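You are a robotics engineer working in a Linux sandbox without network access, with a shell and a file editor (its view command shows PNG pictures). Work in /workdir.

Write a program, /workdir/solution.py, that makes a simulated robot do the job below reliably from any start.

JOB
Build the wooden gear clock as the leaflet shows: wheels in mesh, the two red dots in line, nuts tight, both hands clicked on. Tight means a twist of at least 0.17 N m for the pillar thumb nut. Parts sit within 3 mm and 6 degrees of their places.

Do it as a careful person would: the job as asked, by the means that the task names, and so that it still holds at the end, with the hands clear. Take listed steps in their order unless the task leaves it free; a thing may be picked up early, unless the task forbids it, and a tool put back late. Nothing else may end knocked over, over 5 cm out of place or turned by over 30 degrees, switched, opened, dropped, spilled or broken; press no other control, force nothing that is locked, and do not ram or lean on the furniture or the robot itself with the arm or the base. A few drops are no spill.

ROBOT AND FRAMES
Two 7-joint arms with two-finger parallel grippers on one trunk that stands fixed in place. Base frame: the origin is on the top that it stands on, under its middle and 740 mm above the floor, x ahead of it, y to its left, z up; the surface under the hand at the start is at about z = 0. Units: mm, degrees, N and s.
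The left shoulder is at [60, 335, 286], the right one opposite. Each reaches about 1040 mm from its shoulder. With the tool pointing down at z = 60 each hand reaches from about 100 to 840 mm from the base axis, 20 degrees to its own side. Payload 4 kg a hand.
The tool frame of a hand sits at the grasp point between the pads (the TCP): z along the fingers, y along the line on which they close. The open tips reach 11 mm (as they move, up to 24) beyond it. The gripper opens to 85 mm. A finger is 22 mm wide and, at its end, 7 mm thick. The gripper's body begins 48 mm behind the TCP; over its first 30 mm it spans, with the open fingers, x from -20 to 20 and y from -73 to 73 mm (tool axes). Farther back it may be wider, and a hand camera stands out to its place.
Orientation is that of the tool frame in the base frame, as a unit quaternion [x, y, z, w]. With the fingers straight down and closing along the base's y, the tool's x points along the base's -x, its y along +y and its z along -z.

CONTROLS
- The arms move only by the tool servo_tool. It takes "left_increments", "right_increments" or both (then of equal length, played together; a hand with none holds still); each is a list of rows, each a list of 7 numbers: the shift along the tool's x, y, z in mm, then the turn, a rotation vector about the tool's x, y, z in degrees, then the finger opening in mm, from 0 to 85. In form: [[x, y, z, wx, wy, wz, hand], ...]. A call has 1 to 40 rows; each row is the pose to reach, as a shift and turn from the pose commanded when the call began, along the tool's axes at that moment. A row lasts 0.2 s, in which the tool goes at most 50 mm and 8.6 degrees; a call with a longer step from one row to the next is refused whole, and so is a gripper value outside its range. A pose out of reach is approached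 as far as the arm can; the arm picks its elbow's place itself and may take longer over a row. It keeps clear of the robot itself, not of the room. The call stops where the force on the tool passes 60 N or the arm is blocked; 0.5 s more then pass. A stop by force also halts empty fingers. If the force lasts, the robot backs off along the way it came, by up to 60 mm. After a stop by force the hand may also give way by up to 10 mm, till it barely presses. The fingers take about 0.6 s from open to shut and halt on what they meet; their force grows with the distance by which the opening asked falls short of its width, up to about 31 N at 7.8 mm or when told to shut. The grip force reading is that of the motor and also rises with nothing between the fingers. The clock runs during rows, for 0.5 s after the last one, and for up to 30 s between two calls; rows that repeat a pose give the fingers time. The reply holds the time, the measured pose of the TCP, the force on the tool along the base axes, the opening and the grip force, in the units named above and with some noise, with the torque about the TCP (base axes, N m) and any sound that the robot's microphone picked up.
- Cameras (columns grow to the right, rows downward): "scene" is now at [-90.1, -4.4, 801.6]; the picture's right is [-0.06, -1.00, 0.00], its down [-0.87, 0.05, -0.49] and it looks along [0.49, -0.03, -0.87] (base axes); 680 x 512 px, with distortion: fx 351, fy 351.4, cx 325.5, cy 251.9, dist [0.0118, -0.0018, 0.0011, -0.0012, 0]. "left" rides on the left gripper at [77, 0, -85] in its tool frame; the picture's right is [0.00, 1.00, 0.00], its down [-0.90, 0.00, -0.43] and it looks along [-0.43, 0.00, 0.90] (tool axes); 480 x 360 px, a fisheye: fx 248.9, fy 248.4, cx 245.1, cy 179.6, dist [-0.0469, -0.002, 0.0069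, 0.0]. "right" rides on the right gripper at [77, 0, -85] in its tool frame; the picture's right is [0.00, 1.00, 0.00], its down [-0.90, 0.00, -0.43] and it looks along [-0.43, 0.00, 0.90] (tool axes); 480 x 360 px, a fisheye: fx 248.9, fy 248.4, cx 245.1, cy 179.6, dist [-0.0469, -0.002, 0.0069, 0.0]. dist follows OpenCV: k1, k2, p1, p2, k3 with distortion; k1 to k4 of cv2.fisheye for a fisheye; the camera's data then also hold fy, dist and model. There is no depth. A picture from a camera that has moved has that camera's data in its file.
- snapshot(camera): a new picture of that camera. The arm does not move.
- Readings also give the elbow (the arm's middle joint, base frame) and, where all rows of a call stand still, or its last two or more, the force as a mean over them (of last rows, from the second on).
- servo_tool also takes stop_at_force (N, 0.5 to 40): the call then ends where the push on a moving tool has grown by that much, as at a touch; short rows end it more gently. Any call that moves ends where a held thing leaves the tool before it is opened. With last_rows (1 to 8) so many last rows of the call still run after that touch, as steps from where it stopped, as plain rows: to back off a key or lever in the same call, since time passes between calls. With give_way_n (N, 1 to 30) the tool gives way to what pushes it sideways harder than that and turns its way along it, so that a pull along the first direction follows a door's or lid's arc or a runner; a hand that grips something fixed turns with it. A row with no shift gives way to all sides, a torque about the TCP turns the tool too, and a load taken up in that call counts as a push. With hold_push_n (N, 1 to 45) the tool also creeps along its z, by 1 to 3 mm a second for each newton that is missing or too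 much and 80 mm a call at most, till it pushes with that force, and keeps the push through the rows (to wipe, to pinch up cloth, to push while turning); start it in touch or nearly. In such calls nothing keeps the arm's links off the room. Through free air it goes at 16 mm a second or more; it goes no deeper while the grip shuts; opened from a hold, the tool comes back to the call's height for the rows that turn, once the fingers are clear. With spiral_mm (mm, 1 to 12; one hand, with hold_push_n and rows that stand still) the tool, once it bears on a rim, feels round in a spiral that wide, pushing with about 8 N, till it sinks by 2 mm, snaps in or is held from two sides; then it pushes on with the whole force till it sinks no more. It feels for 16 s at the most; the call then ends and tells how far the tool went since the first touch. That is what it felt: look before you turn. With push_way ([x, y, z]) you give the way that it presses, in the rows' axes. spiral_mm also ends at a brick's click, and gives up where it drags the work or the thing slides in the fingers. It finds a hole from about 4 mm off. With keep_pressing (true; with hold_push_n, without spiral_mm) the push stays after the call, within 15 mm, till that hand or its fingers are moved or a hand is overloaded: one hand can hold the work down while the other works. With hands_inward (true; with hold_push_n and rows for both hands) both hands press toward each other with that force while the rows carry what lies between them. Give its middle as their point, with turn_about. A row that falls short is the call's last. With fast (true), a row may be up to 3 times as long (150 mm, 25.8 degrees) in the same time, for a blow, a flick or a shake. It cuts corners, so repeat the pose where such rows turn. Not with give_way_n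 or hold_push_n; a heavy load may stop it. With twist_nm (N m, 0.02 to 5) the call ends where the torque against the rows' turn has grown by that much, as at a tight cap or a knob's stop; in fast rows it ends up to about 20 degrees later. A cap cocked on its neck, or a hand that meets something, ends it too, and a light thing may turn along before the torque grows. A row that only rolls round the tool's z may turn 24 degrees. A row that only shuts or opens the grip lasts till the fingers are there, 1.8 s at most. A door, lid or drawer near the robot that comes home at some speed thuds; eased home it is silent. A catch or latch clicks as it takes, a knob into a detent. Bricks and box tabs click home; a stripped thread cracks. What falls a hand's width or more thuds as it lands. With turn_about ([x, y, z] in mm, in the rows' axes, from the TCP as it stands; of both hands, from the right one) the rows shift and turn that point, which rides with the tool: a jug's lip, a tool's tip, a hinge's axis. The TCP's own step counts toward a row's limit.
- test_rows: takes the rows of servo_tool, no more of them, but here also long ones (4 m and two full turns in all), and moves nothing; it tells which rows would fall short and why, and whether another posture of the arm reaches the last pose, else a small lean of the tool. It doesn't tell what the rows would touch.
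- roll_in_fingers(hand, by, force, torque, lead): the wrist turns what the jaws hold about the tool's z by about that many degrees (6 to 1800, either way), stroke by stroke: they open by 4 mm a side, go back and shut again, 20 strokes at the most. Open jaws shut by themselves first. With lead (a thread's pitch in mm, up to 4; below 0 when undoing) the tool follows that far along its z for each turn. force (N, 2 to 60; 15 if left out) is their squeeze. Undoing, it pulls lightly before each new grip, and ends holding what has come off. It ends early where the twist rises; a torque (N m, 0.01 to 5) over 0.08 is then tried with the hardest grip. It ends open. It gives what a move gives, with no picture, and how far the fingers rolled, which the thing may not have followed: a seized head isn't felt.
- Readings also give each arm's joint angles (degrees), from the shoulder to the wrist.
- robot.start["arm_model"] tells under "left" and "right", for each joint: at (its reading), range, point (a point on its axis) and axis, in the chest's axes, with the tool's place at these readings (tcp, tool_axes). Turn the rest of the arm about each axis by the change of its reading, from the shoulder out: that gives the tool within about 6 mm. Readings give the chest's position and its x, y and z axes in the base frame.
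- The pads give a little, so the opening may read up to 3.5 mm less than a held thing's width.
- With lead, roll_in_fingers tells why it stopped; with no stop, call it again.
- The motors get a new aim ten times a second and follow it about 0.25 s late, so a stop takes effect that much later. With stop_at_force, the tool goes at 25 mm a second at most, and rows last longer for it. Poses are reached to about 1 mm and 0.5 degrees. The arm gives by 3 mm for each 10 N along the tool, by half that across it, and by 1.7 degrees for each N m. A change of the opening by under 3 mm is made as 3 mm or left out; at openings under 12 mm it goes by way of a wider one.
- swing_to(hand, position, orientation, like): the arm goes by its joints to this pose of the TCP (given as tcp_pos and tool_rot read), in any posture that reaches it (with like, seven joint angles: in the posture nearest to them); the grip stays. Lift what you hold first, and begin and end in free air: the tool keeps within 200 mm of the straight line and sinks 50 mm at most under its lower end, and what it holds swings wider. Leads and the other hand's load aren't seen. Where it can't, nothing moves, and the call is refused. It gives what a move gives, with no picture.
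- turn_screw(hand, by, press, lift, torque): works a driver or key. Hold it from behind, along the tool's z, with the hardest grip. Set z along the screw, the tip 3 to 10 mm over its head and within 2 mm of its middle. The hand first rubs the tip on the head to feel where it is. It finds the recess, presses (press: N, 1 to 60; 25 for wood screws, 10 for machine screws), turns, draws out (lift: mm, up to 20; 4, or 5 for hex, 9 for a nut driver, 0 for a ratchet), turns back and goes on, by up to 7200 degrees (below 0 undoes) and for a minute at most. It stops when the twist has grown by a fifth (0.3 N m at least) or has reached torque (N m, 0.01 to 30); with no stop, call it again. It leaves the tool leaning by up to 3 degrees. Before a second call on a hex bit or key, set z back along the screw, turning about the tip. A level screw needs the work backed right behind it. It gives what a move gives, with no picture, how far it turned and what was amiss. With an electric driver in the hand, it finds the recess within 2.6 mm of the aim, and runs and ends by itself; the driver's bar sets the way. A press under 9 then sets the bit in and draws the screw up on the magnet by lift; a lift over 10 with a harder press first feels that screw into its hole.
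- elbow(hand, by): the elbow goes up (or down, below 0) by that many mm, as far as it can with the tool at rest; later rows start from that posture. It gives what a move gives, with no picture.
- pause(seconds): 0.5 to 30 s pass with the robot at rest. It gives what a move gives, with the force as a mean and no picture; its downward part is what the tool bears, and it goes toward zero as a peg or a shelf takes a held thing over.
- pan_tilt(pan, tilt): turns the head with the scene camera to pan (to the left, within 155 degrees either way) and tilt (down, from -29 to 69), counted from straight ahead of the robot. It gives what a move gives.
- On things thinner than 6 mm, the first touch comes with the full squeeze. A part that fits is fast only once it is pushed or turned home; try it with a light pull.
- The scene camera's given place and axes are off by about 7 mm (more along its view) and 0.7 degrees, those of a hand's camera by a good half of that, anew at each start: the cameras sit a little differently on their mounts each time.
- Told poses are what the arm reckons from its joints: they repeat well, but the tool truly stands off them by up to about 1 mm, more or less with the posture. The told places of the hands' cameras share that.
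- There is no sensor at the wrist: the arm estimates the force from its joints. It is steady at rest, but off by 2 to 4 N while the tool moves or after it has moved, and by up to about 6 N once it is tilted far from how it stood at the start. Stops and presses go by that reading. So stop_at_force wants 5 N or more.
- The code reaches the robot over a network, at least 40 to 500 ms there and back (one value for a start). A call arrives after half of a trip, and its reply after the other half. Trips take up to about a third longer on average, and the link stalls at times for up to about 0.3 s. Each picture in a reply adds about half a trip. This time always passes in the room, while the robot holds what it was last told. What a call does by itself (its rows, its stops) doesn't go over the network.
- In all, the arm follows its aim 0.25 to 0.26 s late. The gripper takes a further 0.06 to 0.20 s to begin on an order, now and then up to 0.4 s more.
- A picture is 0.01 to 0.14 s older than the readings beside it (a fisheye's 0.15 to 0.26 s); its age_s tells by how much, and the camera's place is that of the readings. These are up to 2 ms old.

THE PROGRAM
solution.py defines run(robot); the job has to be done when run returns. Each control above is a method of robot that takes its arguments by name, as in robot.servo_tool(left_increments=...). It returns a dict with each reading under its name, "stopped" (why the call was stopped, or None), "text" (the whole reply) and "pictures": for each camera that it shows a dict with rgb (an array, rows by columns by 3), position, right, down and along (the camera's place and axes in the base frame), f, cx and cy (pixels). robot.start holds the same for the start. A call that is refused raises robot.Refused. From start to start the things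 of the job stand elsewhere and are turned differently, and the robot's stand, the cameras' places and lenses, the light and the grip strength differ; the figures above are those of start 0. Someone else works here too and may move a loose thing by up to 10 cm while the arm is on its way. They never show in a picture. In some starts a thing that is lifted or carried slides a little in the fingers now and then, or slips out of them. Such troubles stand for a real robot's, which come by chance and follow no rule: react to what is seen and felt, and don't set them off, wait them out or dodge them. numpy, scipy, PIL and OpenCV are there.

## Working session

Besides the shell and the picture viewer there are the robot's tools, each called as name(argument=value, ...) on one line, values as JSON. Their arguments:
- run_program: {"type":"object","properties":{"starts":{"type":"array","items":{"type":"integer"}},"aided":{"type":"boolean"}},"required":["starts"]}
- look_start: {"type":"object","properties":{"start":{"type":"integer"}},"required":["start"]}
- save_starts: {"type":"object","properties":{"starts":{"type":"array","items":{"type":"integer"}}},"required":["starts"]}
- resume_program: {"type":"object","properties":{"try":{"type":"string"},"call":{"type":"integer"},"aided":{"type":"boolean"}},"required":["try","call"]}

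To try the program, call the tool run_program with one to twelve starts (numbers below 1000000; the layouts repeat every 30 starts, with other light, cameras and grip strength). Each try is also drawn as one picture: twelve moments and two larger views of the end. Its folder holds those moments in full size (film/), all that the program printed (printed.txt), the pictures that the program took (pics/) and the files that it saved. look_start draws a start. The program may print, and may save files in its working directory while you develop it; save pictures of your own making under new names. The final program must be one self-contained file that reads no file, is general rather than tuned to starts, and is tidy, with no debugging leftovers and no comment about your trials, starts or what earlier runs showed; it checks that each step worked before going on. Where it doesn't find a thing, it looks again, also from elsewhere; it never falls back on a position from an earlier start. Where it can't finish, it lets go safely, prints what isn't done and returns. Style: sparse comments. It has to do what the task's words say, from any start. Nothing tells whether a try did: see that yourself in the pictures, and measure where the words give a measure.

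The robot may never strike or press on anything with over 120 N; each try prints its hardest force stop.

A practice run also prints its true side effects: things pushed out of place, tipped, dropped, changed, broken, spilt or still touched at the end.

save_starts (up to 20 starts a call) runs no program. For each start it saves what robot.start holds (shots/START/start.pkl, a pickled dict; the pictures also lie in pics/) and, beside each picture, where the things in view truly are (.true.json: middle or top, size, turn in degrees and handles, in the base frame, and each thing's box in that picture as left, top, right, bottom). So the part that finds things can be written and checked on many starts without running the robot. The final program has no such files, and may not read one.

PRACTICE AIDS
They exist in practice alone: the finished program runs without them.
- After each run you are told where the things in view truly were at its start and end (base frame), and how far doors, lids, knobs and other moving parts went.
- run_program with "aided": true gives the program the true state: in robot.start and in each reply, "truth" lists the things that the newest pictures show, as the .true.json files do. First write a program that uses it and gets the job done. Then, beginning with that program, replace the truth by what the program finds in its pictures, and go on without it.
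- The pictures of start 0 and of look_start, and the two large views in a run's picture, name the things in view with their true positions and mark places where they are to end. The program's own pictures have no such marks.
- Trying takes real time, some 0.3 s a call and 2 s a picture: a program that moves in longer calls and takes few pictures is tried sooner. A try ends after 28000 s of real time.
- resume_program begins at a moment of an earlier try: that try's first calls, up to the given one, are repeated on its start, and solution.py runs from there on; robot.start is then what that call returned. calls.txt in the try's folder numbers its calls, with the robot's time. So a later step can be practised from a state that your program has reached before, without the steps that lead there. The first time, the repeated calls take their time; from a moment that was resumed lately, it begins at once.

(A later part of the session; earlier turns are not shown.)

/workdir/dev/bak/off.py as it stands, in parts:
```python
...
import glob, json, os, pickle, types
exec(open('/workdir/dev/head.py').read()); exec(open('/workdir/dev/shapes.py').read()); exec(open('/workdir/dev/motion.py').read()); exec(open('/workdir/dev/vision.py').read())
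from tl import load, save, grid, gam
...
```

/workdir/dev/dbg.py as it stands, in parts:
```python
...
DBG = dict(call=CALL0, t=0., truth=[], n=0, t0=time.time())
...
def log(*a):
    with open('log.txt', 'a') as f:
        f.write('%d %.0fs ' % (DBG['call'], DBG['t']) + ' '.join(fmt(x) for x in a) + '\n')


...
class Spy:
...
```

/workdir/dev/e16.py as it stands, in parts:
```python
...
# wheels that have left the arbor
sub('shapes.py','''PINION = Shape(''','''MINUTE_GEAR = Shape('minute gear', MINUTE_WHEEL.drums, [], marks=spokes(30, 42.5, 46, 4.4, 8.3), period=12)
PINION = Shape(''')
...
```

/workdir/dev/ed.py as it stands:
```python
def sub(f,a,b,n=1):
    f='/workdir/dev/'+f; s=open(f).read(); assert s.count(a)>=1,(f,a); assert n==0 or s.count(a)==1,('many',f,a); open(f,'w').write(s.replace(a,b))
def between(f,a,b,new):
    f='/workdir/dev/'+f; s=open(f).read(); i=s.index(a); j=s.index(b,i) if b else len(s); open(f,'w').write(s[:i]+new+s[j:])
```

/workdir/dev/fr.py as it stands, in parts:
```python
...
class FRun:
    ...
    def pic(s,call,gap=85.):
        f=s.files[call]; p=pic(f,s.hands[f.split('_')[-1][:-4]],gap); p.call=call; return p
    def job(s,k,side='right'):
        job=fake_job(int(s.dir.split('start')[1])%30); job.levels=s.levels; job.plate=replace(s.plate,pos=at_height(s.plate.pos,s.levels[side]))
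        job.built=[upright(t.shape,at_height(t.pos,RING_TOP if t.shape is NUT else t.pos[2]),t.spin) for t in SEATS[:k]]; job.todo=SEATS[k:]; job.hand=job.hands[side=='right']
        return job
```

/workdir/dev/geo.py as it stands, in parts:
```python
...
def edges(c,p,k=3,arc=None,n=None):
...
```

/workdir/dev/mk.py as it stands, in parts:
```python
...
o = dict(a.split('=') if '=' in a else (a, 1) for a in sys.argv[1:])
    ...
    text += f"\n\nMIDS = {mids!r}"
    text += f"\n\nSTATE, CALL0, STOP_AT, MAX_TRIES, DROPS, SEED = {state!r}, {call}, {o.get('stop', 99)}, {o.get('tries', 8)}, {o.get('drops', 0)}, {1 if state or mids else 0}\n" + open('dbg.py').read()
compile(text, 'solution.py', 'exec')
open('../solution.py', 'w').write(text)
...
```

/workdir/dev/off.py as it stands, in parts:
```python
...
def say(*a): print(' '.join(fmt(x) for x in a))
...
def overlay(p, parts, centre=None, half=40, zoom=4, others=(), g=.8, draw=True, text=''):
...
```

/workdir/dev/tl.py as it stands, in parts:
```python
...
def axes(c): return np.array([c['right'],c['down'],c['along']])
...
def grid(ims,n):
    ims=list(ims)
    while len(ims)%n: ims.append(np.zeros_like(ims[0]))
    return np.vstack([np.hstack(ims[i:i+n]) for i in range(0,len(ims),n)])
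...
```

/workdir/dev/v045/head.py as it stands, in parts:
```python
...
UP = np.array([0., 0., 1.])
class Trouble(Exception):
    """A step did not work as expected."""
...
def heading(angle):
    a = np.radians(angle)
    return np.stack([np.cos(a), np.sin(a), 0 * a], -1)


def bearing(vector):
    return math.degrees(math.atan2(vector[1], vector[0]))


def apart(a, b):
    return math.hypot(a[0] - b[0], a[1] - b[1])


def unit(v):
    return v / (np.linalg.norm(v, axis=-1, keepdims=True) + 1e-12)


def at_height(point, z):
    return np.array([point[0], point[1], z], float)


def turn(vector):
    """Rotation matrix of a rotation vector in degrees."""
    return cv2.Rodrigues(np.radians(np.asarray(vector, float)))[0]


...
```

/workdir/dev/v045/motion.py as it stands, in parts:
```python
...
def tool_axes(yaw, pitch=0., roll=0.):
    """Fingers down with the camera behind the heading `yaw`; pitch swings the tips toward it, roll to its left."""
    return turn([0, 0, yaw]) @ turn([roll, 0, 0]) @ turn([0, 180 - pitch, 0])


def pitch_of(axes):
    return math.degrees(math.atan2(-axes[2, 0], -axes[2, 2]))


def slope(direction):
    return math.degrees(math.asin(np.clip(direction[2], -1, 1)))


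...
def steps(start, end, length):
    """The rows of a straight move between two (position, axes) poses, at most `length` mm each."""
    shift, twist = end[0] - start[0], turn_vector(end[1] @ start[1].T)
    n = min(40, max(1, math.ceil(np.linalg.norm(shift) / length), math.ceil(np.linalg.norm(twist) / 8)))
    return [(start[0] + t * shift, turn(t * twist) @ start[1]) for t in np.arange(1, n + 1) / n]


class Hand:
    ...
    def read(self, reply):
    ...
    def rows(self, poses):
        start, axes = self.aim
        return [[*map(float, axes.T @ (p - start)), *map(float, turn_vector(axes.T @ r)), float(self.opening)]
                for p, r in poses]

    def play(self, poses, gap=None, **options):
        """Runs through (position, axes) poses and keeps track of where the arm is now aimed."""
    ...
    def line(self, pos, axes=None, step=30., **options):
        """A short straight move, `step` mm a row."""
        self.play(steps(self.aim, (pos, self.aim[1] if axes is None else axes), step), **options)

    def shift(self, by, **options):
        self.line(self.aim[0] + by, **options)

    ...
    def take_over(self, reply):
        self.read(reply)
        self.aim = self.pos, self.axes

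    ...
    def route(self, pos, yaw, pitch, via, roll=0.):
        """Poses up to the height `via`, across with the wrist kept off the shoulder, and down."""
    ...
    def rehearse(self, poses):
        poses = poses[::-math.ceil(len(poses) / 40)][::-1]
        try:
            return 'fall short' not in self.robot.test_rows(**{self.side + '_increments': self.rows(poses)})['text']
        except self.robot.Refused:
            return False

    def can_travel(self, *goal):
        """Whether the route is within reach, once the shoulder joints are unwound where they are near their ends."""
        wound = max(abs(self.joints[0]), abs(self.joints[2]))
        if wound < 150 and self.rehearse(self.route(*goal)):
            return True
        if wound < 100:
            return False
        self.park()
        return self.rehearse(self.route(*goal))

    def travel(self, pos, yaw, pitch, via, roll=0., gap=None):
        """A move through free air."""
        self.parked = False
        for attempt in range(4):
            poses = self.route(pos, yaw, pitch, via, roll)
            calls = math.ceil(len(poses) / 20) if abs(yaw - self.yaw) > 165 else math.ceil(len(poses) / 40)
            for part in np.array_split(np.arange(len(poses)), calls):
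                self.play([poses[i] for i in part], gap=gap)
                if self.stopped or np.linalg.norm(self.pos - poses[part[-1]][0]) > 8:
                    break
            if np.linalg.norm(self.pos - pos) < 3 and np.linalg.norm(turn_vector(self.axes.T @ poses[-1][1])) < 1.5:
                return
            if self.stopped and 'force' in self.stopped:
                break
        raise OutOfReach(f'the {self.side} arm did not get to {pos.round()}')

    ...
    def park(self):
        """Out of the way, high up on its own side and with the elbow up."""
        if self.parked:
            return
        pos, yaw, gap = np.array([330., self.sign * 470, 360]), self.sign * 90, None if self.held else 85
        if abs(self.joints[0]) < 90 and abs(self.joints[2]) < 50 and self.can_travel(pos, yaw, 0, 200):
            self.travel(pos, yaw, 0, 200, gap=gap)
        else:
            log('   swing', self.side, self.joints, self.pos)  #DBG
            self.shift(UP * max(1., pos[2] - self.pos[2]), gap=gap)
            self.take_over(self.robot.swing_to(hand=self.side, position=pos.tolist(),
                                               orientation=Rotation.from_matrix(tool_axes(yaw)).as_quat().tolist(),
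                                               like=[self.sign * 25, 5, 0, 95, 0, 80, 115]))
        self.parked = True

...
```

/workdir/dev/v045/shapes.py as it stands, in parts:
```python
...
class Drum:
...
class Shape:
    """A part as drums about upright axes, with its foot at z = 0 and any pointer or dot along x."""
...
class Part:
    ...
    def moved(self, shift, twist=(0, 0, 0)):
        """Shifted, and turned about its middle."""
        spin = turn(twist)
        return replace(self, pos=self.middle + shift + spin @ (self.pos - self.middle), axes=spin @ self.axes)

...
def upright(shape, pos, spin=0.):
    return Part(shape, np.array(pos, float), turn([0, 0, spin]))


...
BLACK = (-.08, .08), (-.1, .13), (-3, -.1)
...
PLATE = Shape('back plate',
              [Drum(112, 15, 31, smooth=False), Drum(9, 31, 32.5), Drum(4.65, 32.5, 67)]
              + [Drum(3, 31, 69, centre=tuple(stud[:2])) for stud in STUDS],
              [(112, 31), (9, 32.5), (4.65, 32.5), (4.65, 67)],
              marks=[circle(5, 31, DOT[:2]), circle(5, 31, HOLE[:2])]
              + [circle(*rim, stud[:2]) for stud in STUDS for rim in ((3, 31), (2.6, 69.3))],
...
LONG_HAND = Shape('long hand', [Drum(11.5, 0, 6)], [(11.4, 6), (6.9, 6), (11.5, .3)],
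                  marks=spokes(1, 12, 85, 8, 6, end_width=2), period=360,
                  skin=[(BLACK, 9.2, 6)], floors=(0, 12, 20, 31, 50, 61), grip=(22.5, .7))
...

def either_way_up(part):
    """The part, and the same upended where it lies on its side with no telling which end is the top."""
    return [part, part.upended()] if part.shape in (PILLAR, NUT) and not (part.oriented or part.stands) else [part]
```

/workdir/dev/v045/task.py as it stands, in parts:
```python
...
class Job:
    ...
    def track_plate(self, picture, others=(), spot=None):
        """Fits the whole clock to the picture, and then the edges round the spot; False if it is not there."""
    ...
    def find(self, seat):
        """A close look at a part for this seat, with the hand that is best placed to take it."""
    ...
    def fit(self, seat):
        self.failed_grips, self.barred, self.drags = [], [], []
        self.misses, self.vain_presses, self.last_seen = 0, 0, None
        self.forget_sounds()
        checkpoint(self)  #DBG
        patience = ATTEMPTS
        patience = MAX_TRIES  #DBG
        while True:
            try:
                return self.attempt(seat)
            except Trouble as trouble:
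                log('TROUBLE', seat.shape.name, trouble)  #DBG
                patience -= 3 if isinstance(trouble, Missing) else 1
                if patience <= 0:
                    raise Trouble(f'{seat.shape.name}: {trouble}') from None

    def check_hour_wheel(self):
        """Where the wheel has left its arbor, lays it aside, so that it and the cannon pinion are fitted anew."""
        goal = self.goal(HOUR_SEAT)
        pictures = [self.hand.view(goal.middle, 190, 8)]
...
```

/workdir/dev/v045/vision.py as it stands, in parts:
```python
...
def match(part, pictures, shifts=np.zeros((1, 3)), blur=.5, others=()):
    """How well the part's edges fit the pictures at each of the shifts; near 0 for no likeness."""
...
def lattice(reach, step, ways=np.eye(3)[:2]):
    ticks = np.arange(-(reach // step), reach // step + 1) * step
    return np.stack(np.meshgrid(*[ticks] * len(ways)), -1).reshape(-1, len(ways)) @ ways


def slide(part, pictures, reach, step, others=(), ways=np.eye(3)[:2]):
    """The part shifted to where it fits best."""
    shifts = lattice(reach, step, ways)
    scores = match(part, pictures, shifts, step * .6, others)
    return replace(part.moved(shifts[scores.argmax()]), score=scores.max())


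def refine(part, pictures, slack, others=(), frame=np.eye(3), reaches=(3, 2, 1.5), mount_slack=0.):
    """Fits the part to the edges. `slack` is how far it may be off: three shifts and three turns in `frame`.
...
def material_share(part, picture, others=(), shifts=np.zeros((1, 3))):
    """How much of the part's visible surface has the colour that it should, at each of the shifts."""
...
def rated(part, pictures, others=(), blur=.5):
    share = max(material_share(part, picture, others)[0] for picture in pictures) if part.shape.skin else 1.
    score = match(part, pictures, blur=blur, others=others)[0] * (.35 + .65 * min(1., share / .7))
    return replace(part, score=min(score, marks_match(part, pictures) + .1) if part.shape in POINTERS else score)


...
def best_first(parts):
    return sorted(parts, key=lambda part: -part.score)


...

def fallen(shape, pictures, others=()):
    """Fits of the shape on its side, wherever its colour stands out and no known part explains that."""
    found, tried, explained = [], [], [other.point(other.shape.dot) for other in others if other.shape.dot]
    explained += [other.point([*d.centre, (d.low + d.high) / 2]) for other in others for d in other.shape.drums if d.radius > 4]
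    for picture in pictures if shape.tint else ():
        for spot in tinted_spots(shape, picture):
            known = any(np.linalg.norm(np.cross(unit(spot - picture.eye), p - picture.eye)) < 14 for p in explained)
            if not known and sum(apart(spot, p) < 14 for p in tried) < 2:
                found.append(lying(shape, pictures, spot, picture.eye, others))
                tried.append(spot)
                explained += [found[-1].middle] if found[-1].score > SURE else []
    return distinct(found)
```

View /workdir/v/a.png

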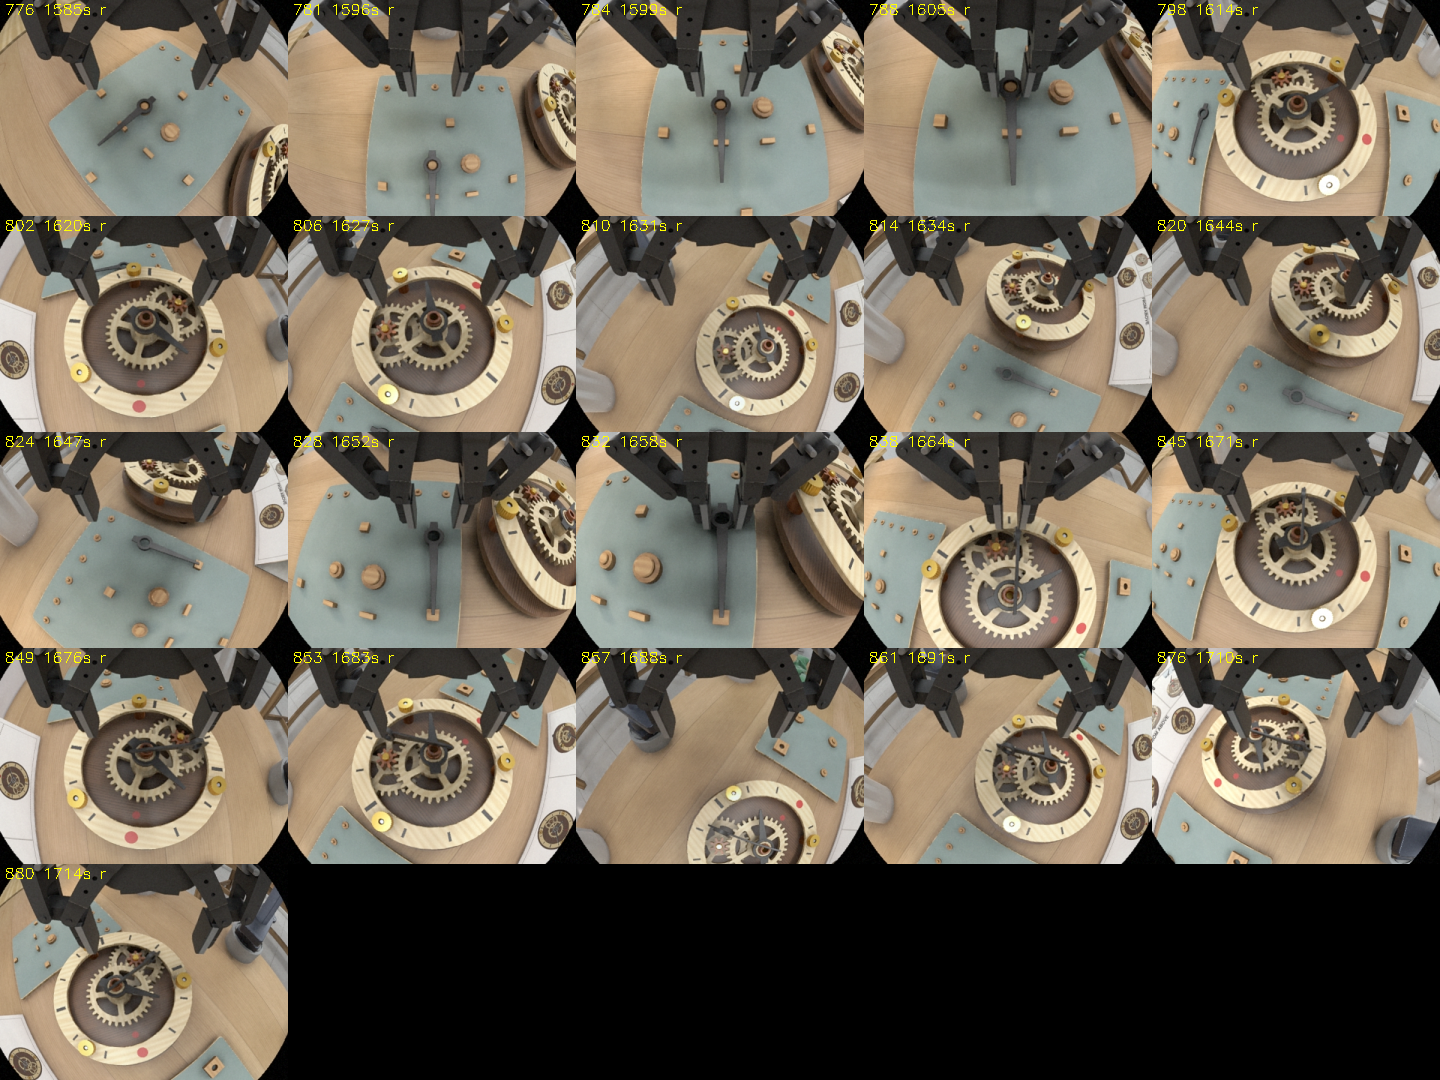

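```bash
cd /workdir/dev; cat > t52.py <<'E'
from fr import *
r=FRun('045_start215'); ims=[]
for c in (838,845,849,853,876,880,892,905):
    p=r.pic(c); ims.append(overlay(p,[],centre=np.array([280,-78,78.]),half=100,zoom=1.8,text=str(c)))
cv2.imwrite('/workdir/v/a.png',grid(ims,4)[...,::-1])
E
python3 t52.py; ls ../runs/045_start215/film
```

```text
left [0.92 -1.89 -3.12 -0.22 0.25 -0.32] [314.0 -55.6 -0.97] 88.7 0.80
right [4.72 3.73 -8.27 -0.50 0.21 0.13] [315.5 -58.2 -0.58] 88.7 0.80
00_0s.png
01_51s.png
02_134s.png
03_294s.png
04_457s.png
05_878s.png
06_1123s.png
07_1565s.png
08_1925s.png
09_2376s.png
10_3253s.png
11_3446s.png
```

View /workdir/v/a.png

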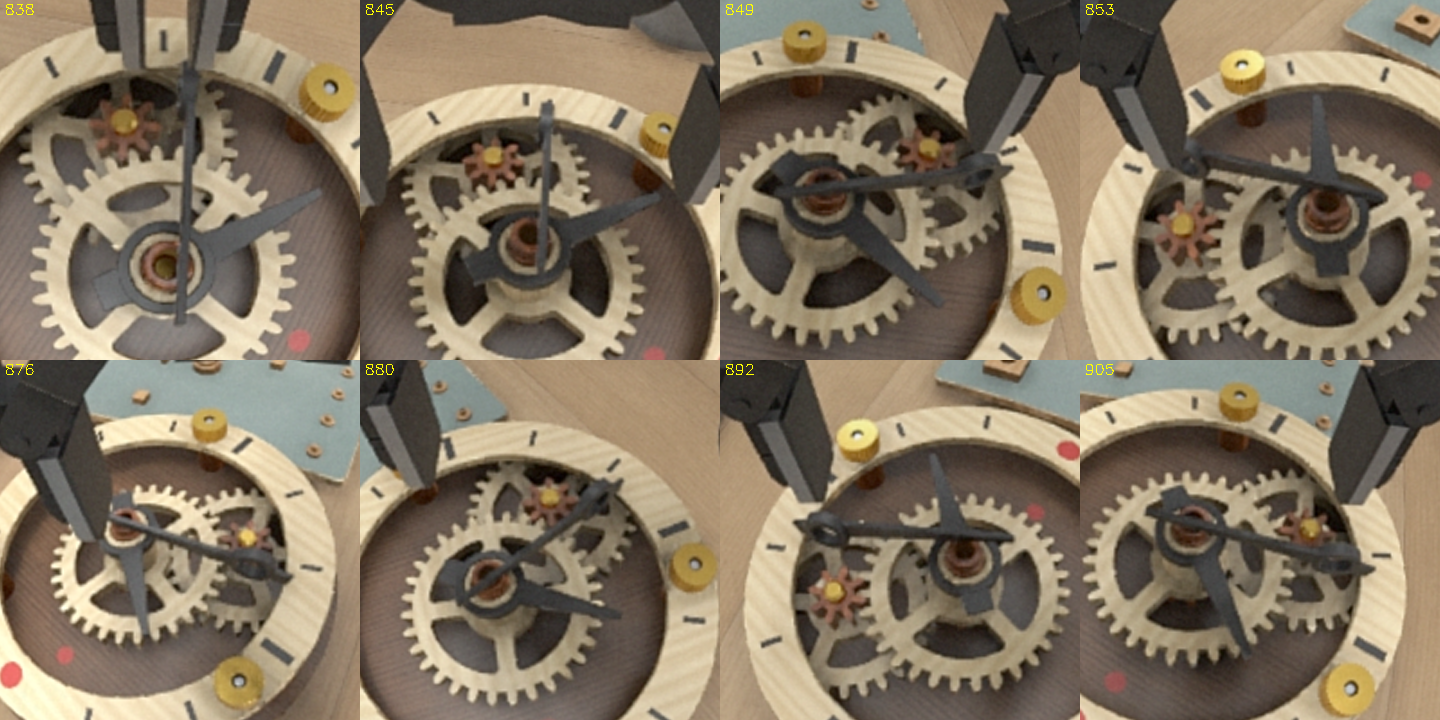

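```bash
cd /workdir/dev; cat > t53.py <<'E'
from fr import *
r=FRun('045_start221'); out=[]
for c in (682,703,714,718):
    p=r.pic(c); pos,axes,_=p.tool; out.append((pos.round(1).tolist(),round(bearing(axes[:,1])-90,1),round(pitch_of(axes),1))); say(c,pos,bearing(axes[:,1])-90,pitch_of(axes),slope(axes[:,1]))
print(out)
E
python3 t53.py; head -12 ../runs/045_start221/calls.txt; python3 - <<'E'
from ed import *
sub('mk.py','''compile(text,''','''if 'exp' in o: text += open(o['exp']).read()
compile(text,''')
E
```

```text
left [-5.95 2.99 -7.21 -0.27 -0.07 0.22] [325.8 81.2 -0.34] 1.55 0.76
right [2.86 -0.74 -0.78 0.17 0.05 -0.37] [322.2 81.7 -0.83] 1.48 0.75
682 [161.2 -211.9 121.0] -269.7 -0.01 -0.02
703 [187.2 -299.3 121.2] -179.7 -0.09 0.04
714 [163.6 -299.3 61.8] -202.5 0.11 0.01
718 [163.4 -299.6 30.4] -202.5 0.10 0.04
[([161.2, -211.9, 121.0], -269.7, -0.0), ([187.2, -299.3, 121.2], -179.7, -0.1), ([163.6, -299.3, 61.8], -202.5, 0.1), ([163.4, -299.6, 30.4], -202.5, 0.1)]
1 0.2 s test_rows
2 3.8 s servo_tool
3 4.1 s test_rows
4 7.7 s servo_tool
5 8.0 s test_rows
6 9.7 s servo_tool
7 11.1 s pause
8 11.4 s snapshot
9 11.9 s test_rows
10 13.9 s servo_tool
11 15.2 s pause
12 15.6 s snapshot
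```

```bash
cd /workdir/dev; cat > x3.py <<'E'


def run(robot):
    robot = Spy(robot); job = Job(robot); DBG['job'] = job
    L, R = job.hands
    R.parked = False; R.travel(np.array([200., -230, 200]), -90, 0, 200); R.shift(UP * 160)
    R.take_over(robot.swing_to(hand='right', position=[330., -470, 360], orientation=Rotation.from_matrix(tool_axes(-90)).as_quat().tolist(), like=[-25, 5, 0, 95, 0, 80, 115]))
    log('right', R.joints)
    def tell(tag, poses):
        t = robot.robot.test_rows(left_increments=L.rows(poses[::-math.ceil(len(poses) / 40)][::-1]))['text']
        log(tag, len(poses), t[t.find('fall short'):][:260].replace('\n', ' ') if 'fall short' in t else 'ok')
    for pos, yaw in (([161.2, -211.9, 122], 90.3), ([187.2, -299.3, 122], 180.3), ([163.6, -299.3, 62], 157.5)):
        try: L.travel(np.array(pos), yaw, 0, 122, gap=31)
        except Trouble as t: log('trouble', t)
        log('at', L.pos, L.joints)
    L.line(np.array([163.4, -299.6, 36.])); L.shift(UP * 20)
    log('at', L.pos, L.joints)
    for z in (90, 110, 122, 127, 135, 160, 250, 360): tell('up %d' % z, steps(L.aim, (at_height(L.pos, z), L.aim[1]), 30))
    for way in range(0, 360, 45): tell('side %d' % way, steps(L.aim, (L.pos + heading(way) * 40, L.aim[1]), 10))
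    for via in (122, 127):
        for yaw in (90, 150, 200): tell('route %d %d' % (via, yaw), L.route(np.array([229., 62, 127]), yaw, 0, via))
    L.line(at_height(L.aim[0], 134), step=12); log('at', L.pos, L.joints, L.stopped)
    for way in range(0, 360, 45): tell('side %d' % way, steps(L.aim, (L.pos + heading(way) * 40, L.aim[1]), 10))
    for yaw in (90, 150, 200): tell('route %d' % yaw, L.route(np.array([229., 62, 127]), yaw, 0, 122))
    L.shift(UP * 226); log('at', L.pos, L.joints, L.stopped)
E
python3 mk.py exp=x3.py
```

```text
2153 lines
```

resume_program(try="045_start221", call=4)

```text
start 221: the program crashed; ended at 8 s after 0 calls; force stops 0; side effects: none; picture: runs/046_start221/film.png
truly, at the start (base frame, mm): walnut back plate middle [323.0, 82.0, 35.0], turned -89.0 degrees; brass arbor pin middle [313.0, 262.0, 30.0], turned 151.0 degrees; cannon pinion middle [409.0, 289.0, 44.0], turned -84.0 degrees; minute wheel middle [287.0, 388.0, 30.0], turned -84.0 degrees; hour wheel middle [408.0, 400.0, 38.0], turned -84.0 degrees; chapter ring middle [403.0, -175.0, 23.0], turned -90.0 degrees; ring pillar middle [248.0, -75.0, 27.0], turned -90.0 degrees; ring pillar middle [268.0, -151.0, 24.0], turned 151.0 degrees; ring pillar middle [248.0, -235.0, 27.0], turned -90.0 degrees; pillar thumb nut middle [248.0, -115.0, 21.0], turned -90.0 degrees; pillar thumb nut middle [248.0, -195.0, 21.0], turned -90.0 degrees; pillar thumb nut middle [189.0, -248.0, 6.0], turned 87.0 degrees; short black pointer middle [388.0, -149.0, 23.0], turned -90.0 degrees; long black pointer middle [404.0, -201.0, 23.0], turned -90.0 degrees; chapter ring board middle [363.0, -175.0, 12.0], turned -90.0 degrees; gear clock leaflet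 middle [624.0, 67.0, 133.0], turned -88.0 degrees
truly, at the end (base frame, mm): walnut back plate middle [323.0, 82.0, 35.0], turned -89.0 degrees; brass arbor pin middle [313.0, 262.0, 30.0], turned 151.0 degrees; cannon pinion middle [409.0, 289.0, 44.0], turned -84.0 degrees; minute wheel middle [287.0, 388.0, 30.0], turned -84.0 degrees; hour wheel middle [408.0, 400.0, 38.0], turned -84.0 degrees; chapter ring middle [403.0, -175.0, 23.0], turned -90.0 degrees; ring pillar middle [248.0, -75.0, 27.0], turned -90.0 degrees; ring pillar middle [268.0, -151.0, 24.0], turned 151.0 degrees; ring pillar middle [248.0, -235.0, 27.0], turned -90.0 degrees; pillar thumb nut middle [248.0, -115.0, 21.0], turned -90.0 degrees; pillar thumb nut middle [248.0, -195.0, 21.0], turned -90.0 degrees; pillar thumb nut middle [189.0, -248.0, 6.0], turned 87.0 degrees; short black pointer middle [388.0, -149.0, 23.0], turned -90.0 degrees; long black pointer middle [404.0, -201.0, 23.0], turned -90.0 degrees; wheel rack middle [353.0, 349.0, 13.0], turned -84.0 degrees; green cloth middle [232.0, 729.0, 17.0], its own corners [[191.0, 844.0, 1.0], [220.0, 752.0, 1.0], [348.0, 633.0, 1.0], [167.0, 692.0, 1.0]], 25% lying open
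Traceback (most recent call last):
  File "solution.py", line 2132, in run
    robot = Spy(robot); job = Job(robot); DBG['job'] = job
  File "solution.py", line 2066, in __init__
    DBG['seed'] = SEED or int(np.asarray(robot.start['pictures']['scene']['rgb'])[::16, ::16].sum())
                                         ~~~~~~~~~~~~~~~~~~~~~~~^^^^^^^^^
KeyError: 'scene'
```

```bash
cd /workdir/runs; cut -c1-330 046*/log.txt; cp /workdir/dev/v045/final.py /workdir/solution.py
```

```text
cut: '046*/log.txt': No such file or directory
```

```bash
cd /workdir/dev; sed -i "s/{1 if state or mids else 0}/{1 if state or mids or 'exp' in o else 0}/" mk.py; python3 mk.py exp=x3.py
```

```text
2153 lines
```

resume_program(try="045_start221", call=4)

```text
start 221: the program ran to its end; ended at 44 s after 43 calls; force stops 0; side effects: none; picture: runs/047_start221/film.png
truly, at the start (base frame, mm): walnut back plate middle [323.0, 82.0, 35.0], turned -89.0 degrees; brass arbor pin middle [313.0, 262.0, 30.0], turned 151.0 degrees; cannon pinion middle [409.0, 289.0, 44.0], turned -84.0 degrees; minute wheel middle [287.0, 388.0, 30.0], turned -84.0 degrees; hour wheel middle [408.0, 400.0, 38.0], turned -84.0 degrees; chapter ring middle [403.0, -175.0, 23.0], turned -90.0 degrees; ring pillar middle [248.0, -75.0, 27.0], turned -90.0 degrees; ring pillar middle [268.0, -151.0, 24.0], turned 151.0 degrees; ring pillar middle [248.0, -235.0, 27.0], turned -90.0 degrees; pillar thumb nut middle [248.0, -115.0, 21.0], turned -90.0 degrees; pillar thumb nut middle [248.0, -195.0, 21.0], turned -90.0 degrees; pillar thumb nut middle [189.0, -248.0, 6.0], turned 87.0 degrees; short black pointer middle [388.0, -149.0, 23.0], turned -90.0 degrees;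 long black pointer middle [404.0, -201.0, 23.0], turned -90.0 degrees; chapter ring board middle [363.0, -175.0, 12.0], turned -90.0 degrees; gear clock leaflet middle [624.0, 67.0, 133.0], turned -88.0 degrees
truly, at the end (base frame, mm): walnut back plate middle [323.0, 82.0, 35.0], turned -89.0 degrees; brass arbor pin middle [313.0, 262.0, 30.0], turned 151.0 degrees; cannon pinion middle [409.0, 289.0, 44.0], turned -84.0 degrees; minute wheel middle [287.0, 388.0, 30.0], turned -84.0 degrees; hour wheel middle [408.0, 400.0, 38.0], turned -84.0 degrees; chapter ring middle [403.0, -175.0, 23.0], turned -90.0 degrees; ring pillar middle [248.0, -75.0, 27.0], turned -90.0 degrees; ring pillar middle [268.0, -151.0, 24.0], turned 151.0 degrees; ring pillar middle [248.0, -235.0, 27.0], turned -90.0 degrees; pillar thumb nut middle [248.0, -115.0, 21.0], turned -90.0 degrees; pillar thumb nut middle [248.0, -195.0, 21.0], turned -90.0 degrees; pillar thumb nut middle [189.0, -248.0, 6.0], turned 87.0 degrees; short black pointer middle [388.0, -149.0, 23.0], turned -90.0 degrees; long black pointer middle [404.0, -201.0, 23.0], turned -90.0 degrees; chapter ring board middle [363.0, -175.0, 12.0], turned -90.0 degrees
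```

```bash
cd /workdir/runs; cut -c1-300 047*/log.txt; cp /workdir/dev/v045/final.py /workdir/solution.py
```

```text
0 0s seed 1
3 15s right [-31.3 -0.90 -3.20 97.7 -0.30 83.3 118.1]
4 21s at [162.2 -212.2 121.4] [58.1 49.4 -40.5 78.1 32.6 64.4 -12.9]
5 24s at [187.9 -299.5 122.0] [71.6 56.4 -17.9 52.3 15.4 73.5 -86.9]
6 26s at [164.4 -298.7 61.0] [71.9 59.8 -21.0 58.0 19.9 65.4 -69.1]
8 28s at [163.7 -298.9 55.4] [71.4 60.4 -22.4 58.2 21.5 65.0 -70.0]
8 28s up 90 2 ok
8 28s up 110 2 ok
8 28s up 122 3 ok
8 28s up 127 3 ok
8 28s up 135 3 fall short: row 3 (row 3: the arm would meet the other arm; short by 9.0 mm and 0.0 degrees; no clear posture reaches the last pose from here; it does with the tool turned by [-14.0, -6.0, 0.0] degrees about the base axes)
8 28s up 160 4 fall short: row 3, 4 (row 3: the arm would meet the other arm; short by 9.0 mm and 0.0 degrees; no clear posture reaches the last pose from here; it does with the tool turned by [-14.0, -6.0, 0.0] degrees about the base axes)
8 28s up 250 7 fall short: row 3, 4, 5, 6, 7 (row 3: the arm would meet the other arm; short by 15.0 mm and 0.0 degrees; another posture of the arm reaches the last pose)
8 28s up 360 11 fall short: row 3, 4, 5, 6, 7, 8, 9, 10, 11 (row 3: the arm would meet the other arm; short by 15.0 mm and 0.0 degrees; no clear posture reaches the last pose from here; it does with the tool turned by [-14.0, -6.0, 0.0] degrees about the base axes)
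8 28s side 0 5 ok
8 28s side 45 5 ok
8 28s side 90 5 ok
8 28s side 135 5 fall short: row 2, 3, 4, 5 (row 2: the arm would meet the other arm; short by 4.0 mm and 0.0 degrees; no clear posture reaches the last pose from here; it does with the tool turned by [-6.0, 14.0, 0.0] degrees about the base axes)
8 28s side 180 4 fall short: row 1, 2, 3, 4 (row 1: the arm would meet the other arm; short by 4.0 mm and 0.0 degrees; no clear posture reaches the last pose from here)
8 28s side 225 4 fall short: row 1, 2, 3, 4 (row 1: the arm would meet the other arm; short by 6.0 mm and 0.0 degrees; no clear posture reaches the last pose from here)
8 28s side 270 4 fall short: row 1, 2, 3, 4 (row 1: the arm would meet the robot's body; short by 4.0 mm and 0.0 degrees; no clear posture reaches the last pose from here; it does with the tool turned by [-14.0, 6.0, 0.0] degrees about the base axes)
8 28s side 315 4 ok
8 28s route 122 90 13 ok
8 28s route 122 150 12 ok
8 28s route 122 200 12 ok
8 28s route 127 90 13 fall short: row 2 (row 2: the arm would meet the other arm; short by 4.0 mm and 0.0 degrees; another posture of the arm reaches the last pose)
8 28s route 127 150 12 fall short: row 2 (row 2: the arm would meet the other arm; short by 4.0 mm and 0.0 degrees; another posture of the arm reaches the last pose)
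8 28s route 127 200 12 fall short: row 2 (row 2: the arm would meet the other arm; short by 4.0 mm and 0.0 degrees; another posture of the arm reaches the last pose)
9 38s at [163.8 -299.3 122.7] [71.6 56.1 -22.9 54.2 19.8 72.9 -68.6] None
9 38s side 0 4 ok
9 38s side 45 4 ok
9 38s side 90 4 ok
9 38s side 135 4 fall short: row 1, 2, 3, 4 (row 1: the arm would meet the other arm; short by 10.0 mm and 0.0 degrees; no clear posture reaches the last pose from here; it does with the tool turned by [-6.0, 14.0, 0.0] degrees about the base axes)
9 38s side 180 4 fall short: row 1, 2, 3, 4 (row 1: the arm would meet the other arm; short by 10.0 mm and 0.0 degrees; no clear posture reaches the last pose from here)
9 38s side 225 4 fall short: row 1, 2, 3, 4 (row 1: the arm would meet the other arm; short by 10.0 mm and 0.0 degrees; no clear posture reaches the last pose from here)
9 38s side 270 4 fall short: row 1, 2, 3, 4 (row 1: the arm would meet the other arm; short by 10.0 mm and 0.0 degrees; no clear posture reaches the last pose from here; it does with the tool turned by [-14.0, 6.0, 0.0] degrees about the base axes)
9 38s side 315 4 ok
9 38s route 90 11 ok
9 38s route 150 10 ok
9 38s route 200 10 ok
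10 44s at [164.0 -299.3 122.4] [71.6 56.1 -22.9 54.2 19.8 72.9 -68.6] None
```

```bash
cd /workdir/dev; cat > e18.py <<'E'
from ed import *
between('motion.py','''    def can_travel(''','''    def travel(''','''    def can_travel(self, *goal):
        """Whether the route is within reach, once the arm is unwound or has stepped aside where it needs to."""
        wound = max(abs(self.joints[0]), abs(self.joints[2]))
        if wound < 150 and self.rehearse(self.route(*goal)):
            return True
        if wound >= 100:
            self.park()
        elif not self.step_aside():
            return False
        return self.rehearse(self.route(*goal))

    def step_aside(self):
        """Moves away from the foot of the other arm, which bars the way up; False if there is no need or no way."""
        pos, axes = self.aim
        foot, low = self.shoulder * [1, -1, 1], at_height(pos, max(pos[2], 95))
        for swing in (0, 40, -40, 80, -80) if apart(pos, foot) < 145 else ():
            aside = low + 55 * heading(bearing(pos - foot) + swing)
            poses = steps(self.aim, (low, axes), 20) + steps((low, axes), (aside, axes), 20)
            if self.rehearse(poses + steps(poses[-1], (aside + 60 * UP, axes), 30)):
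                log('   aside', self.side, pos, swing)  #DBG
                self.play(poses)
                return True
        return False

''')
sub('motion.py','''            self.shift(UP * max(1., pos[2] - self.pos[2]), gap=gap)
''','''            self.step_aside()
            self.shift(UP * max(1., pos[2] - self.pos[2]), gap=gap)
''')
sub('task.py','''                    raise Trouble(f'{seat.shape.name}: {trouble}') from None
''','''                    raise Trouble(f'{seat.shape.name}: {trouble}') from None
                if isinstance(trouble, OutOfReach):
                    with suppress(Trouble, self.robot.Refused):
                        self.hand.park()
''')
sub('shapes.py','''def either_way_up(''','''def as_rod(pointer):
    """The pointer with its tail, as it looks on its edge."""
    length = pointer.edges[:, 0].max() + pointer.radius + 8
    return Shape(pointer.name, [Drum(3.2, 0, length)], [(3.2, 0), (3.2, length)],
                 skin=[(BLACK, 3.3, z) for z in np.linspace(5, length - 5, 7)])


def either_way_up(''')
sub('vision.py','''def fallen(''','''def on_edge(pointer, pictures, spot, reach, others=()):
    """The best fit of the pointer as a mere dark rod within `reach` of the spot."""
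    shape, shifts, guesses = as_rod(pointer), lattice(reach, 2.5), []
    for picture in pictures:
        sightings = []
        for way in range(0, 180, 5):
            rod = Part(shape, spot - heading(way) * shape.height / 2, turn(UP * way) @ turn([0, 90, 0]))
            scores = match(rod, [picture], shifts, 1.2) * material_share(rod, picture, shifts=shifts)
            sightings.append(replace(rod.moved(shifts[scores.argmax()]), score=scores.max()))
        for rod, dip in product(best_first(sightings)[:4], range(-24, 25, 8)):
            ray = unit(rod.middle - picture.eye)
            rod = slide(rod.moved(0, unit(np.cross(ray, rod.axes[:, 2])) * dip), pictures, 50, 2, others, ray[None])
            guesses.append(rated(rod, pictures, others, blur=1.2))
    fits = []
    for rod in best_first(guesses)[:8]:
        rod = refine(rod, pictures, (4, 4, 4, 12, 12, 12), others, reaches=(5, 4, 3, 2))
        fits += [rated(rod.moved(rod.axes[:, 2] * along), pictures, others, blur=1.) for along in range(-24, 25, 6)]
    return max(fits, key=lambda fit: fit.score)


def fallen(''')
E
python3 e18.py; cat > t54.py <<'E'
from fr import *
import time
r=FRun('045_start215'); job=r.job(12); job.plate=upright(PLATE,[308,-75.5,-.6],74); say(job.track_plate(r.pic(845)),job.plate.pos,job.plate.spin)
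ims=[]
for cs,spot in (((857,876,880,884),[245,-85,48]),((861,892,905,909),[245,-85,48]),((810,798,802,806),[290,-100,48]),((810,798,802,806),[320,-60,48]),((814,820,824),[330,-230,48])):
    P=[r.pic(c) for c in cs]; t=time.time(); rod=on_edge(LONG_HAND,P,np.array(spot,float),65,[job.clock])
    say(cs,rod.middle,rod.tilt,bearing(rod.axes[:,2]),rod.score,[material_share(rod,p,[job.clock])[0] for p in P],time.time()-t)
    ims+=[overlay(p,[rod],half=100,zoom=1.4) for p in (P+P)[:4]]
cv2.imwrite('/workdir/v/a.png',grid(ims,4)[...,::-1])
E
python3 t54.py
```

```text
left [0.92 -1.89 -3.12 -0.22 0.25 -0.32] [314.0 -55.6 -0.97] 88.7 0.80
right [4.72 3.73 -8.27 -0.50 0.21 0.13] [315.5 -58.2 -0.58] 88.7 0.80
True [308.4 -75.2 -0.60] 73.9
[857 876 880 884] [235.4 -157.8 30.8] 68.2 120.0 0.35 [0.67 0.00 0.00 0.65] 20.7
[861 892 905 909] [285.4 -56.3 45.2] 89.9 16.3 0.36 [0.99 0.90 0.61 0.46] 20.0
[810 798 802 806] [261.2 -172.0 36.9] 82.3 147.8 0.31 [0.91 0.00 0.00 0.36] 20.1
[810 798 802 806] [313.5 -101.2 39.7] 93.3 42.6 0.38 [0.75 0.69 0.74 0.68] 19.9
[814 820 824] [289.3 -207.9 9.65] 90.2 0.13 0.41 [0.70 0.56 0.79] 11.4
```

View /workdir/v/a.png

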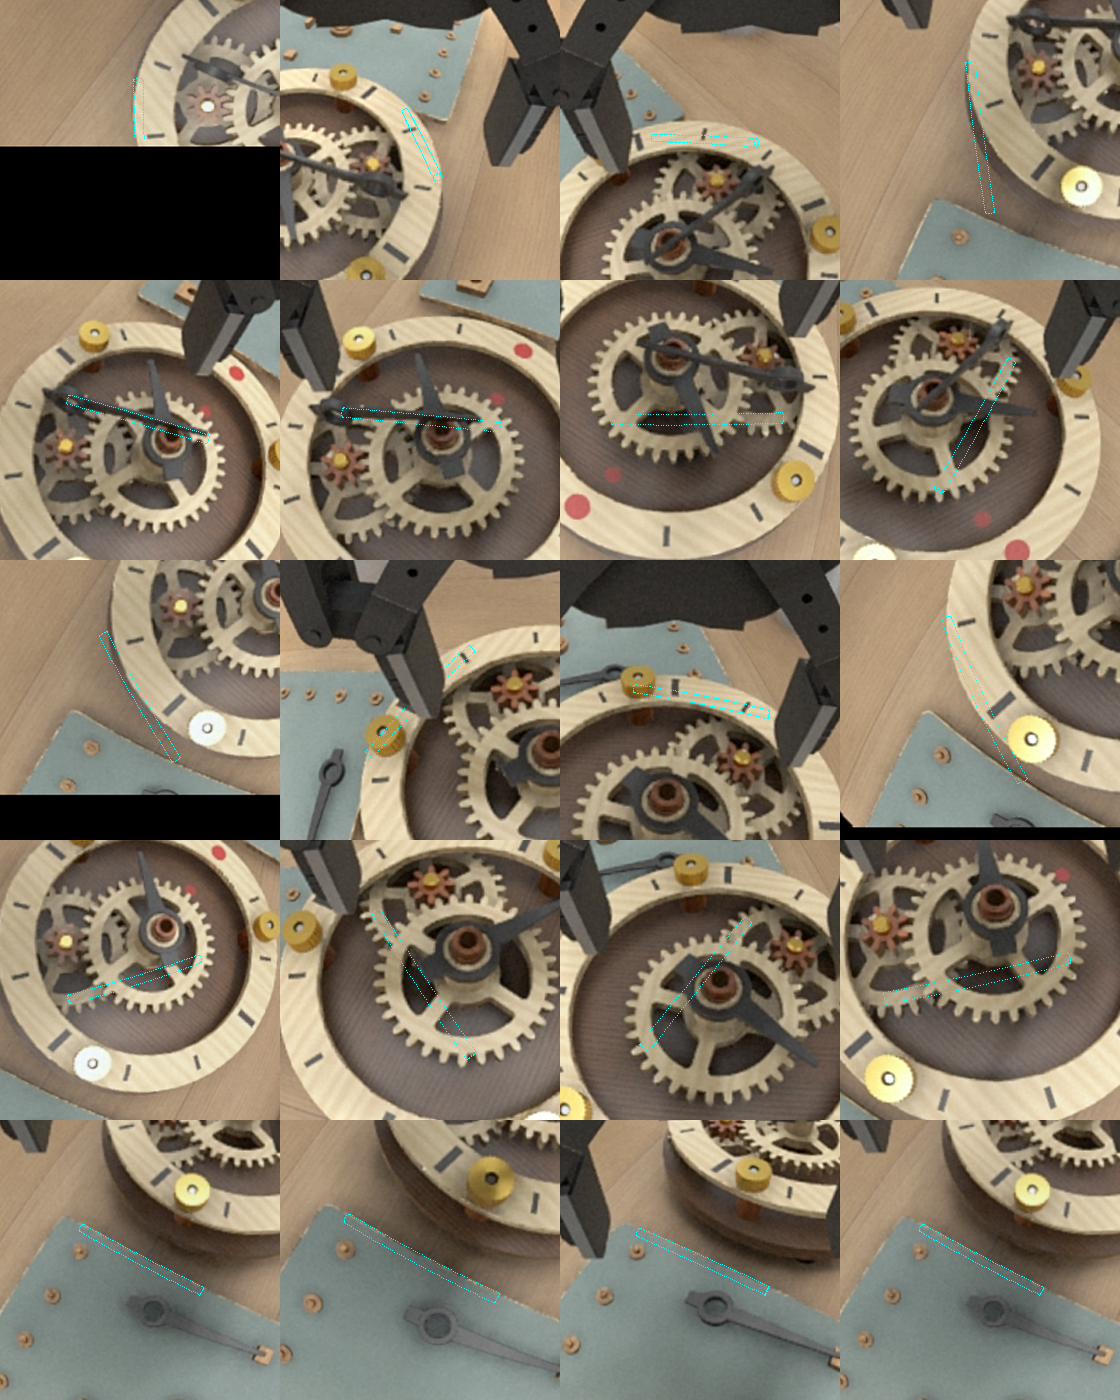

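```bash
cd /workdir/dev; ls; wc -l head.py shapes.py vision.py motion.py grips.py task.py; ls /workdir; ls /workdir/runs 2>/dev/null | tail -30
```

```text
ba.py
bak
base.py
cs.py
dbg.py
e1.py
e10.py
e11.py
e12.py
e13.py
e14.py
e15.py
e16.py
e17.py
e18.py
e2.py
e3.py
e4.py
e5.py
e6.py
e7.py
e8.py
e9.py
ed.py
fmids.txt
fr.py
geo.py
grips.py
he0_left.npy
he0_right.npy
head.py
lint.py
lying.pkl
mk.py
motion.py
ms.pkl
off.py
old1
pp.py
rs.py
shapes.py
sheet.py
shown.py
sm.py
t1.py
t10.py
t11.py
t12.py
t13.py
t14.py
t15.py
t16.py
t17.py
t18.py
t19.py
t2.py
t20.py
t21.py
t22.py
t23.py
t24.py
t25.py
t26.py
t27.py
t28.py
t29.py
t3.py
t30.py
t31.py
t32.py
t33.py
t34.py
t35.py
t36.py
t37.py
t38.py
t39.py
t4.py
t40.py
t41.py
t42.py
t43.py
t44.py
t45.py
t46.py
t47.py
t48.py
t49.py
t5.py
t50.py
t51.py
t52.py
t53.py
t54.py
t6.py
t7.py
t8.py
t9.py
task.py
task_v1.py
tl.py
v030
v031
v040
v041
v042
v045
vision.py
x1.py
x2.py
x3.py
    61 head.py
   247 shapes.py
   430 vision.py
   260 motion.py
   160 grips.py
   848 task.py
  2006 total
dev
layouts.txt
pics
runs
shots
solution.py
start0
v
041_start175
041_start176
042_start181
042_start183
042_start184
042_start185
042_start188
042_start190
042_start193
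042_start195
042_start198
042_start200
042_start203
042_start205
043_start190
044_start200
045_start210
045_start211
045_start212
045_start213
045_start214
045_start215
045_start216
045_start217
045_start218
045_start219
045_start220
045_start221
046_start221
047_start221
```

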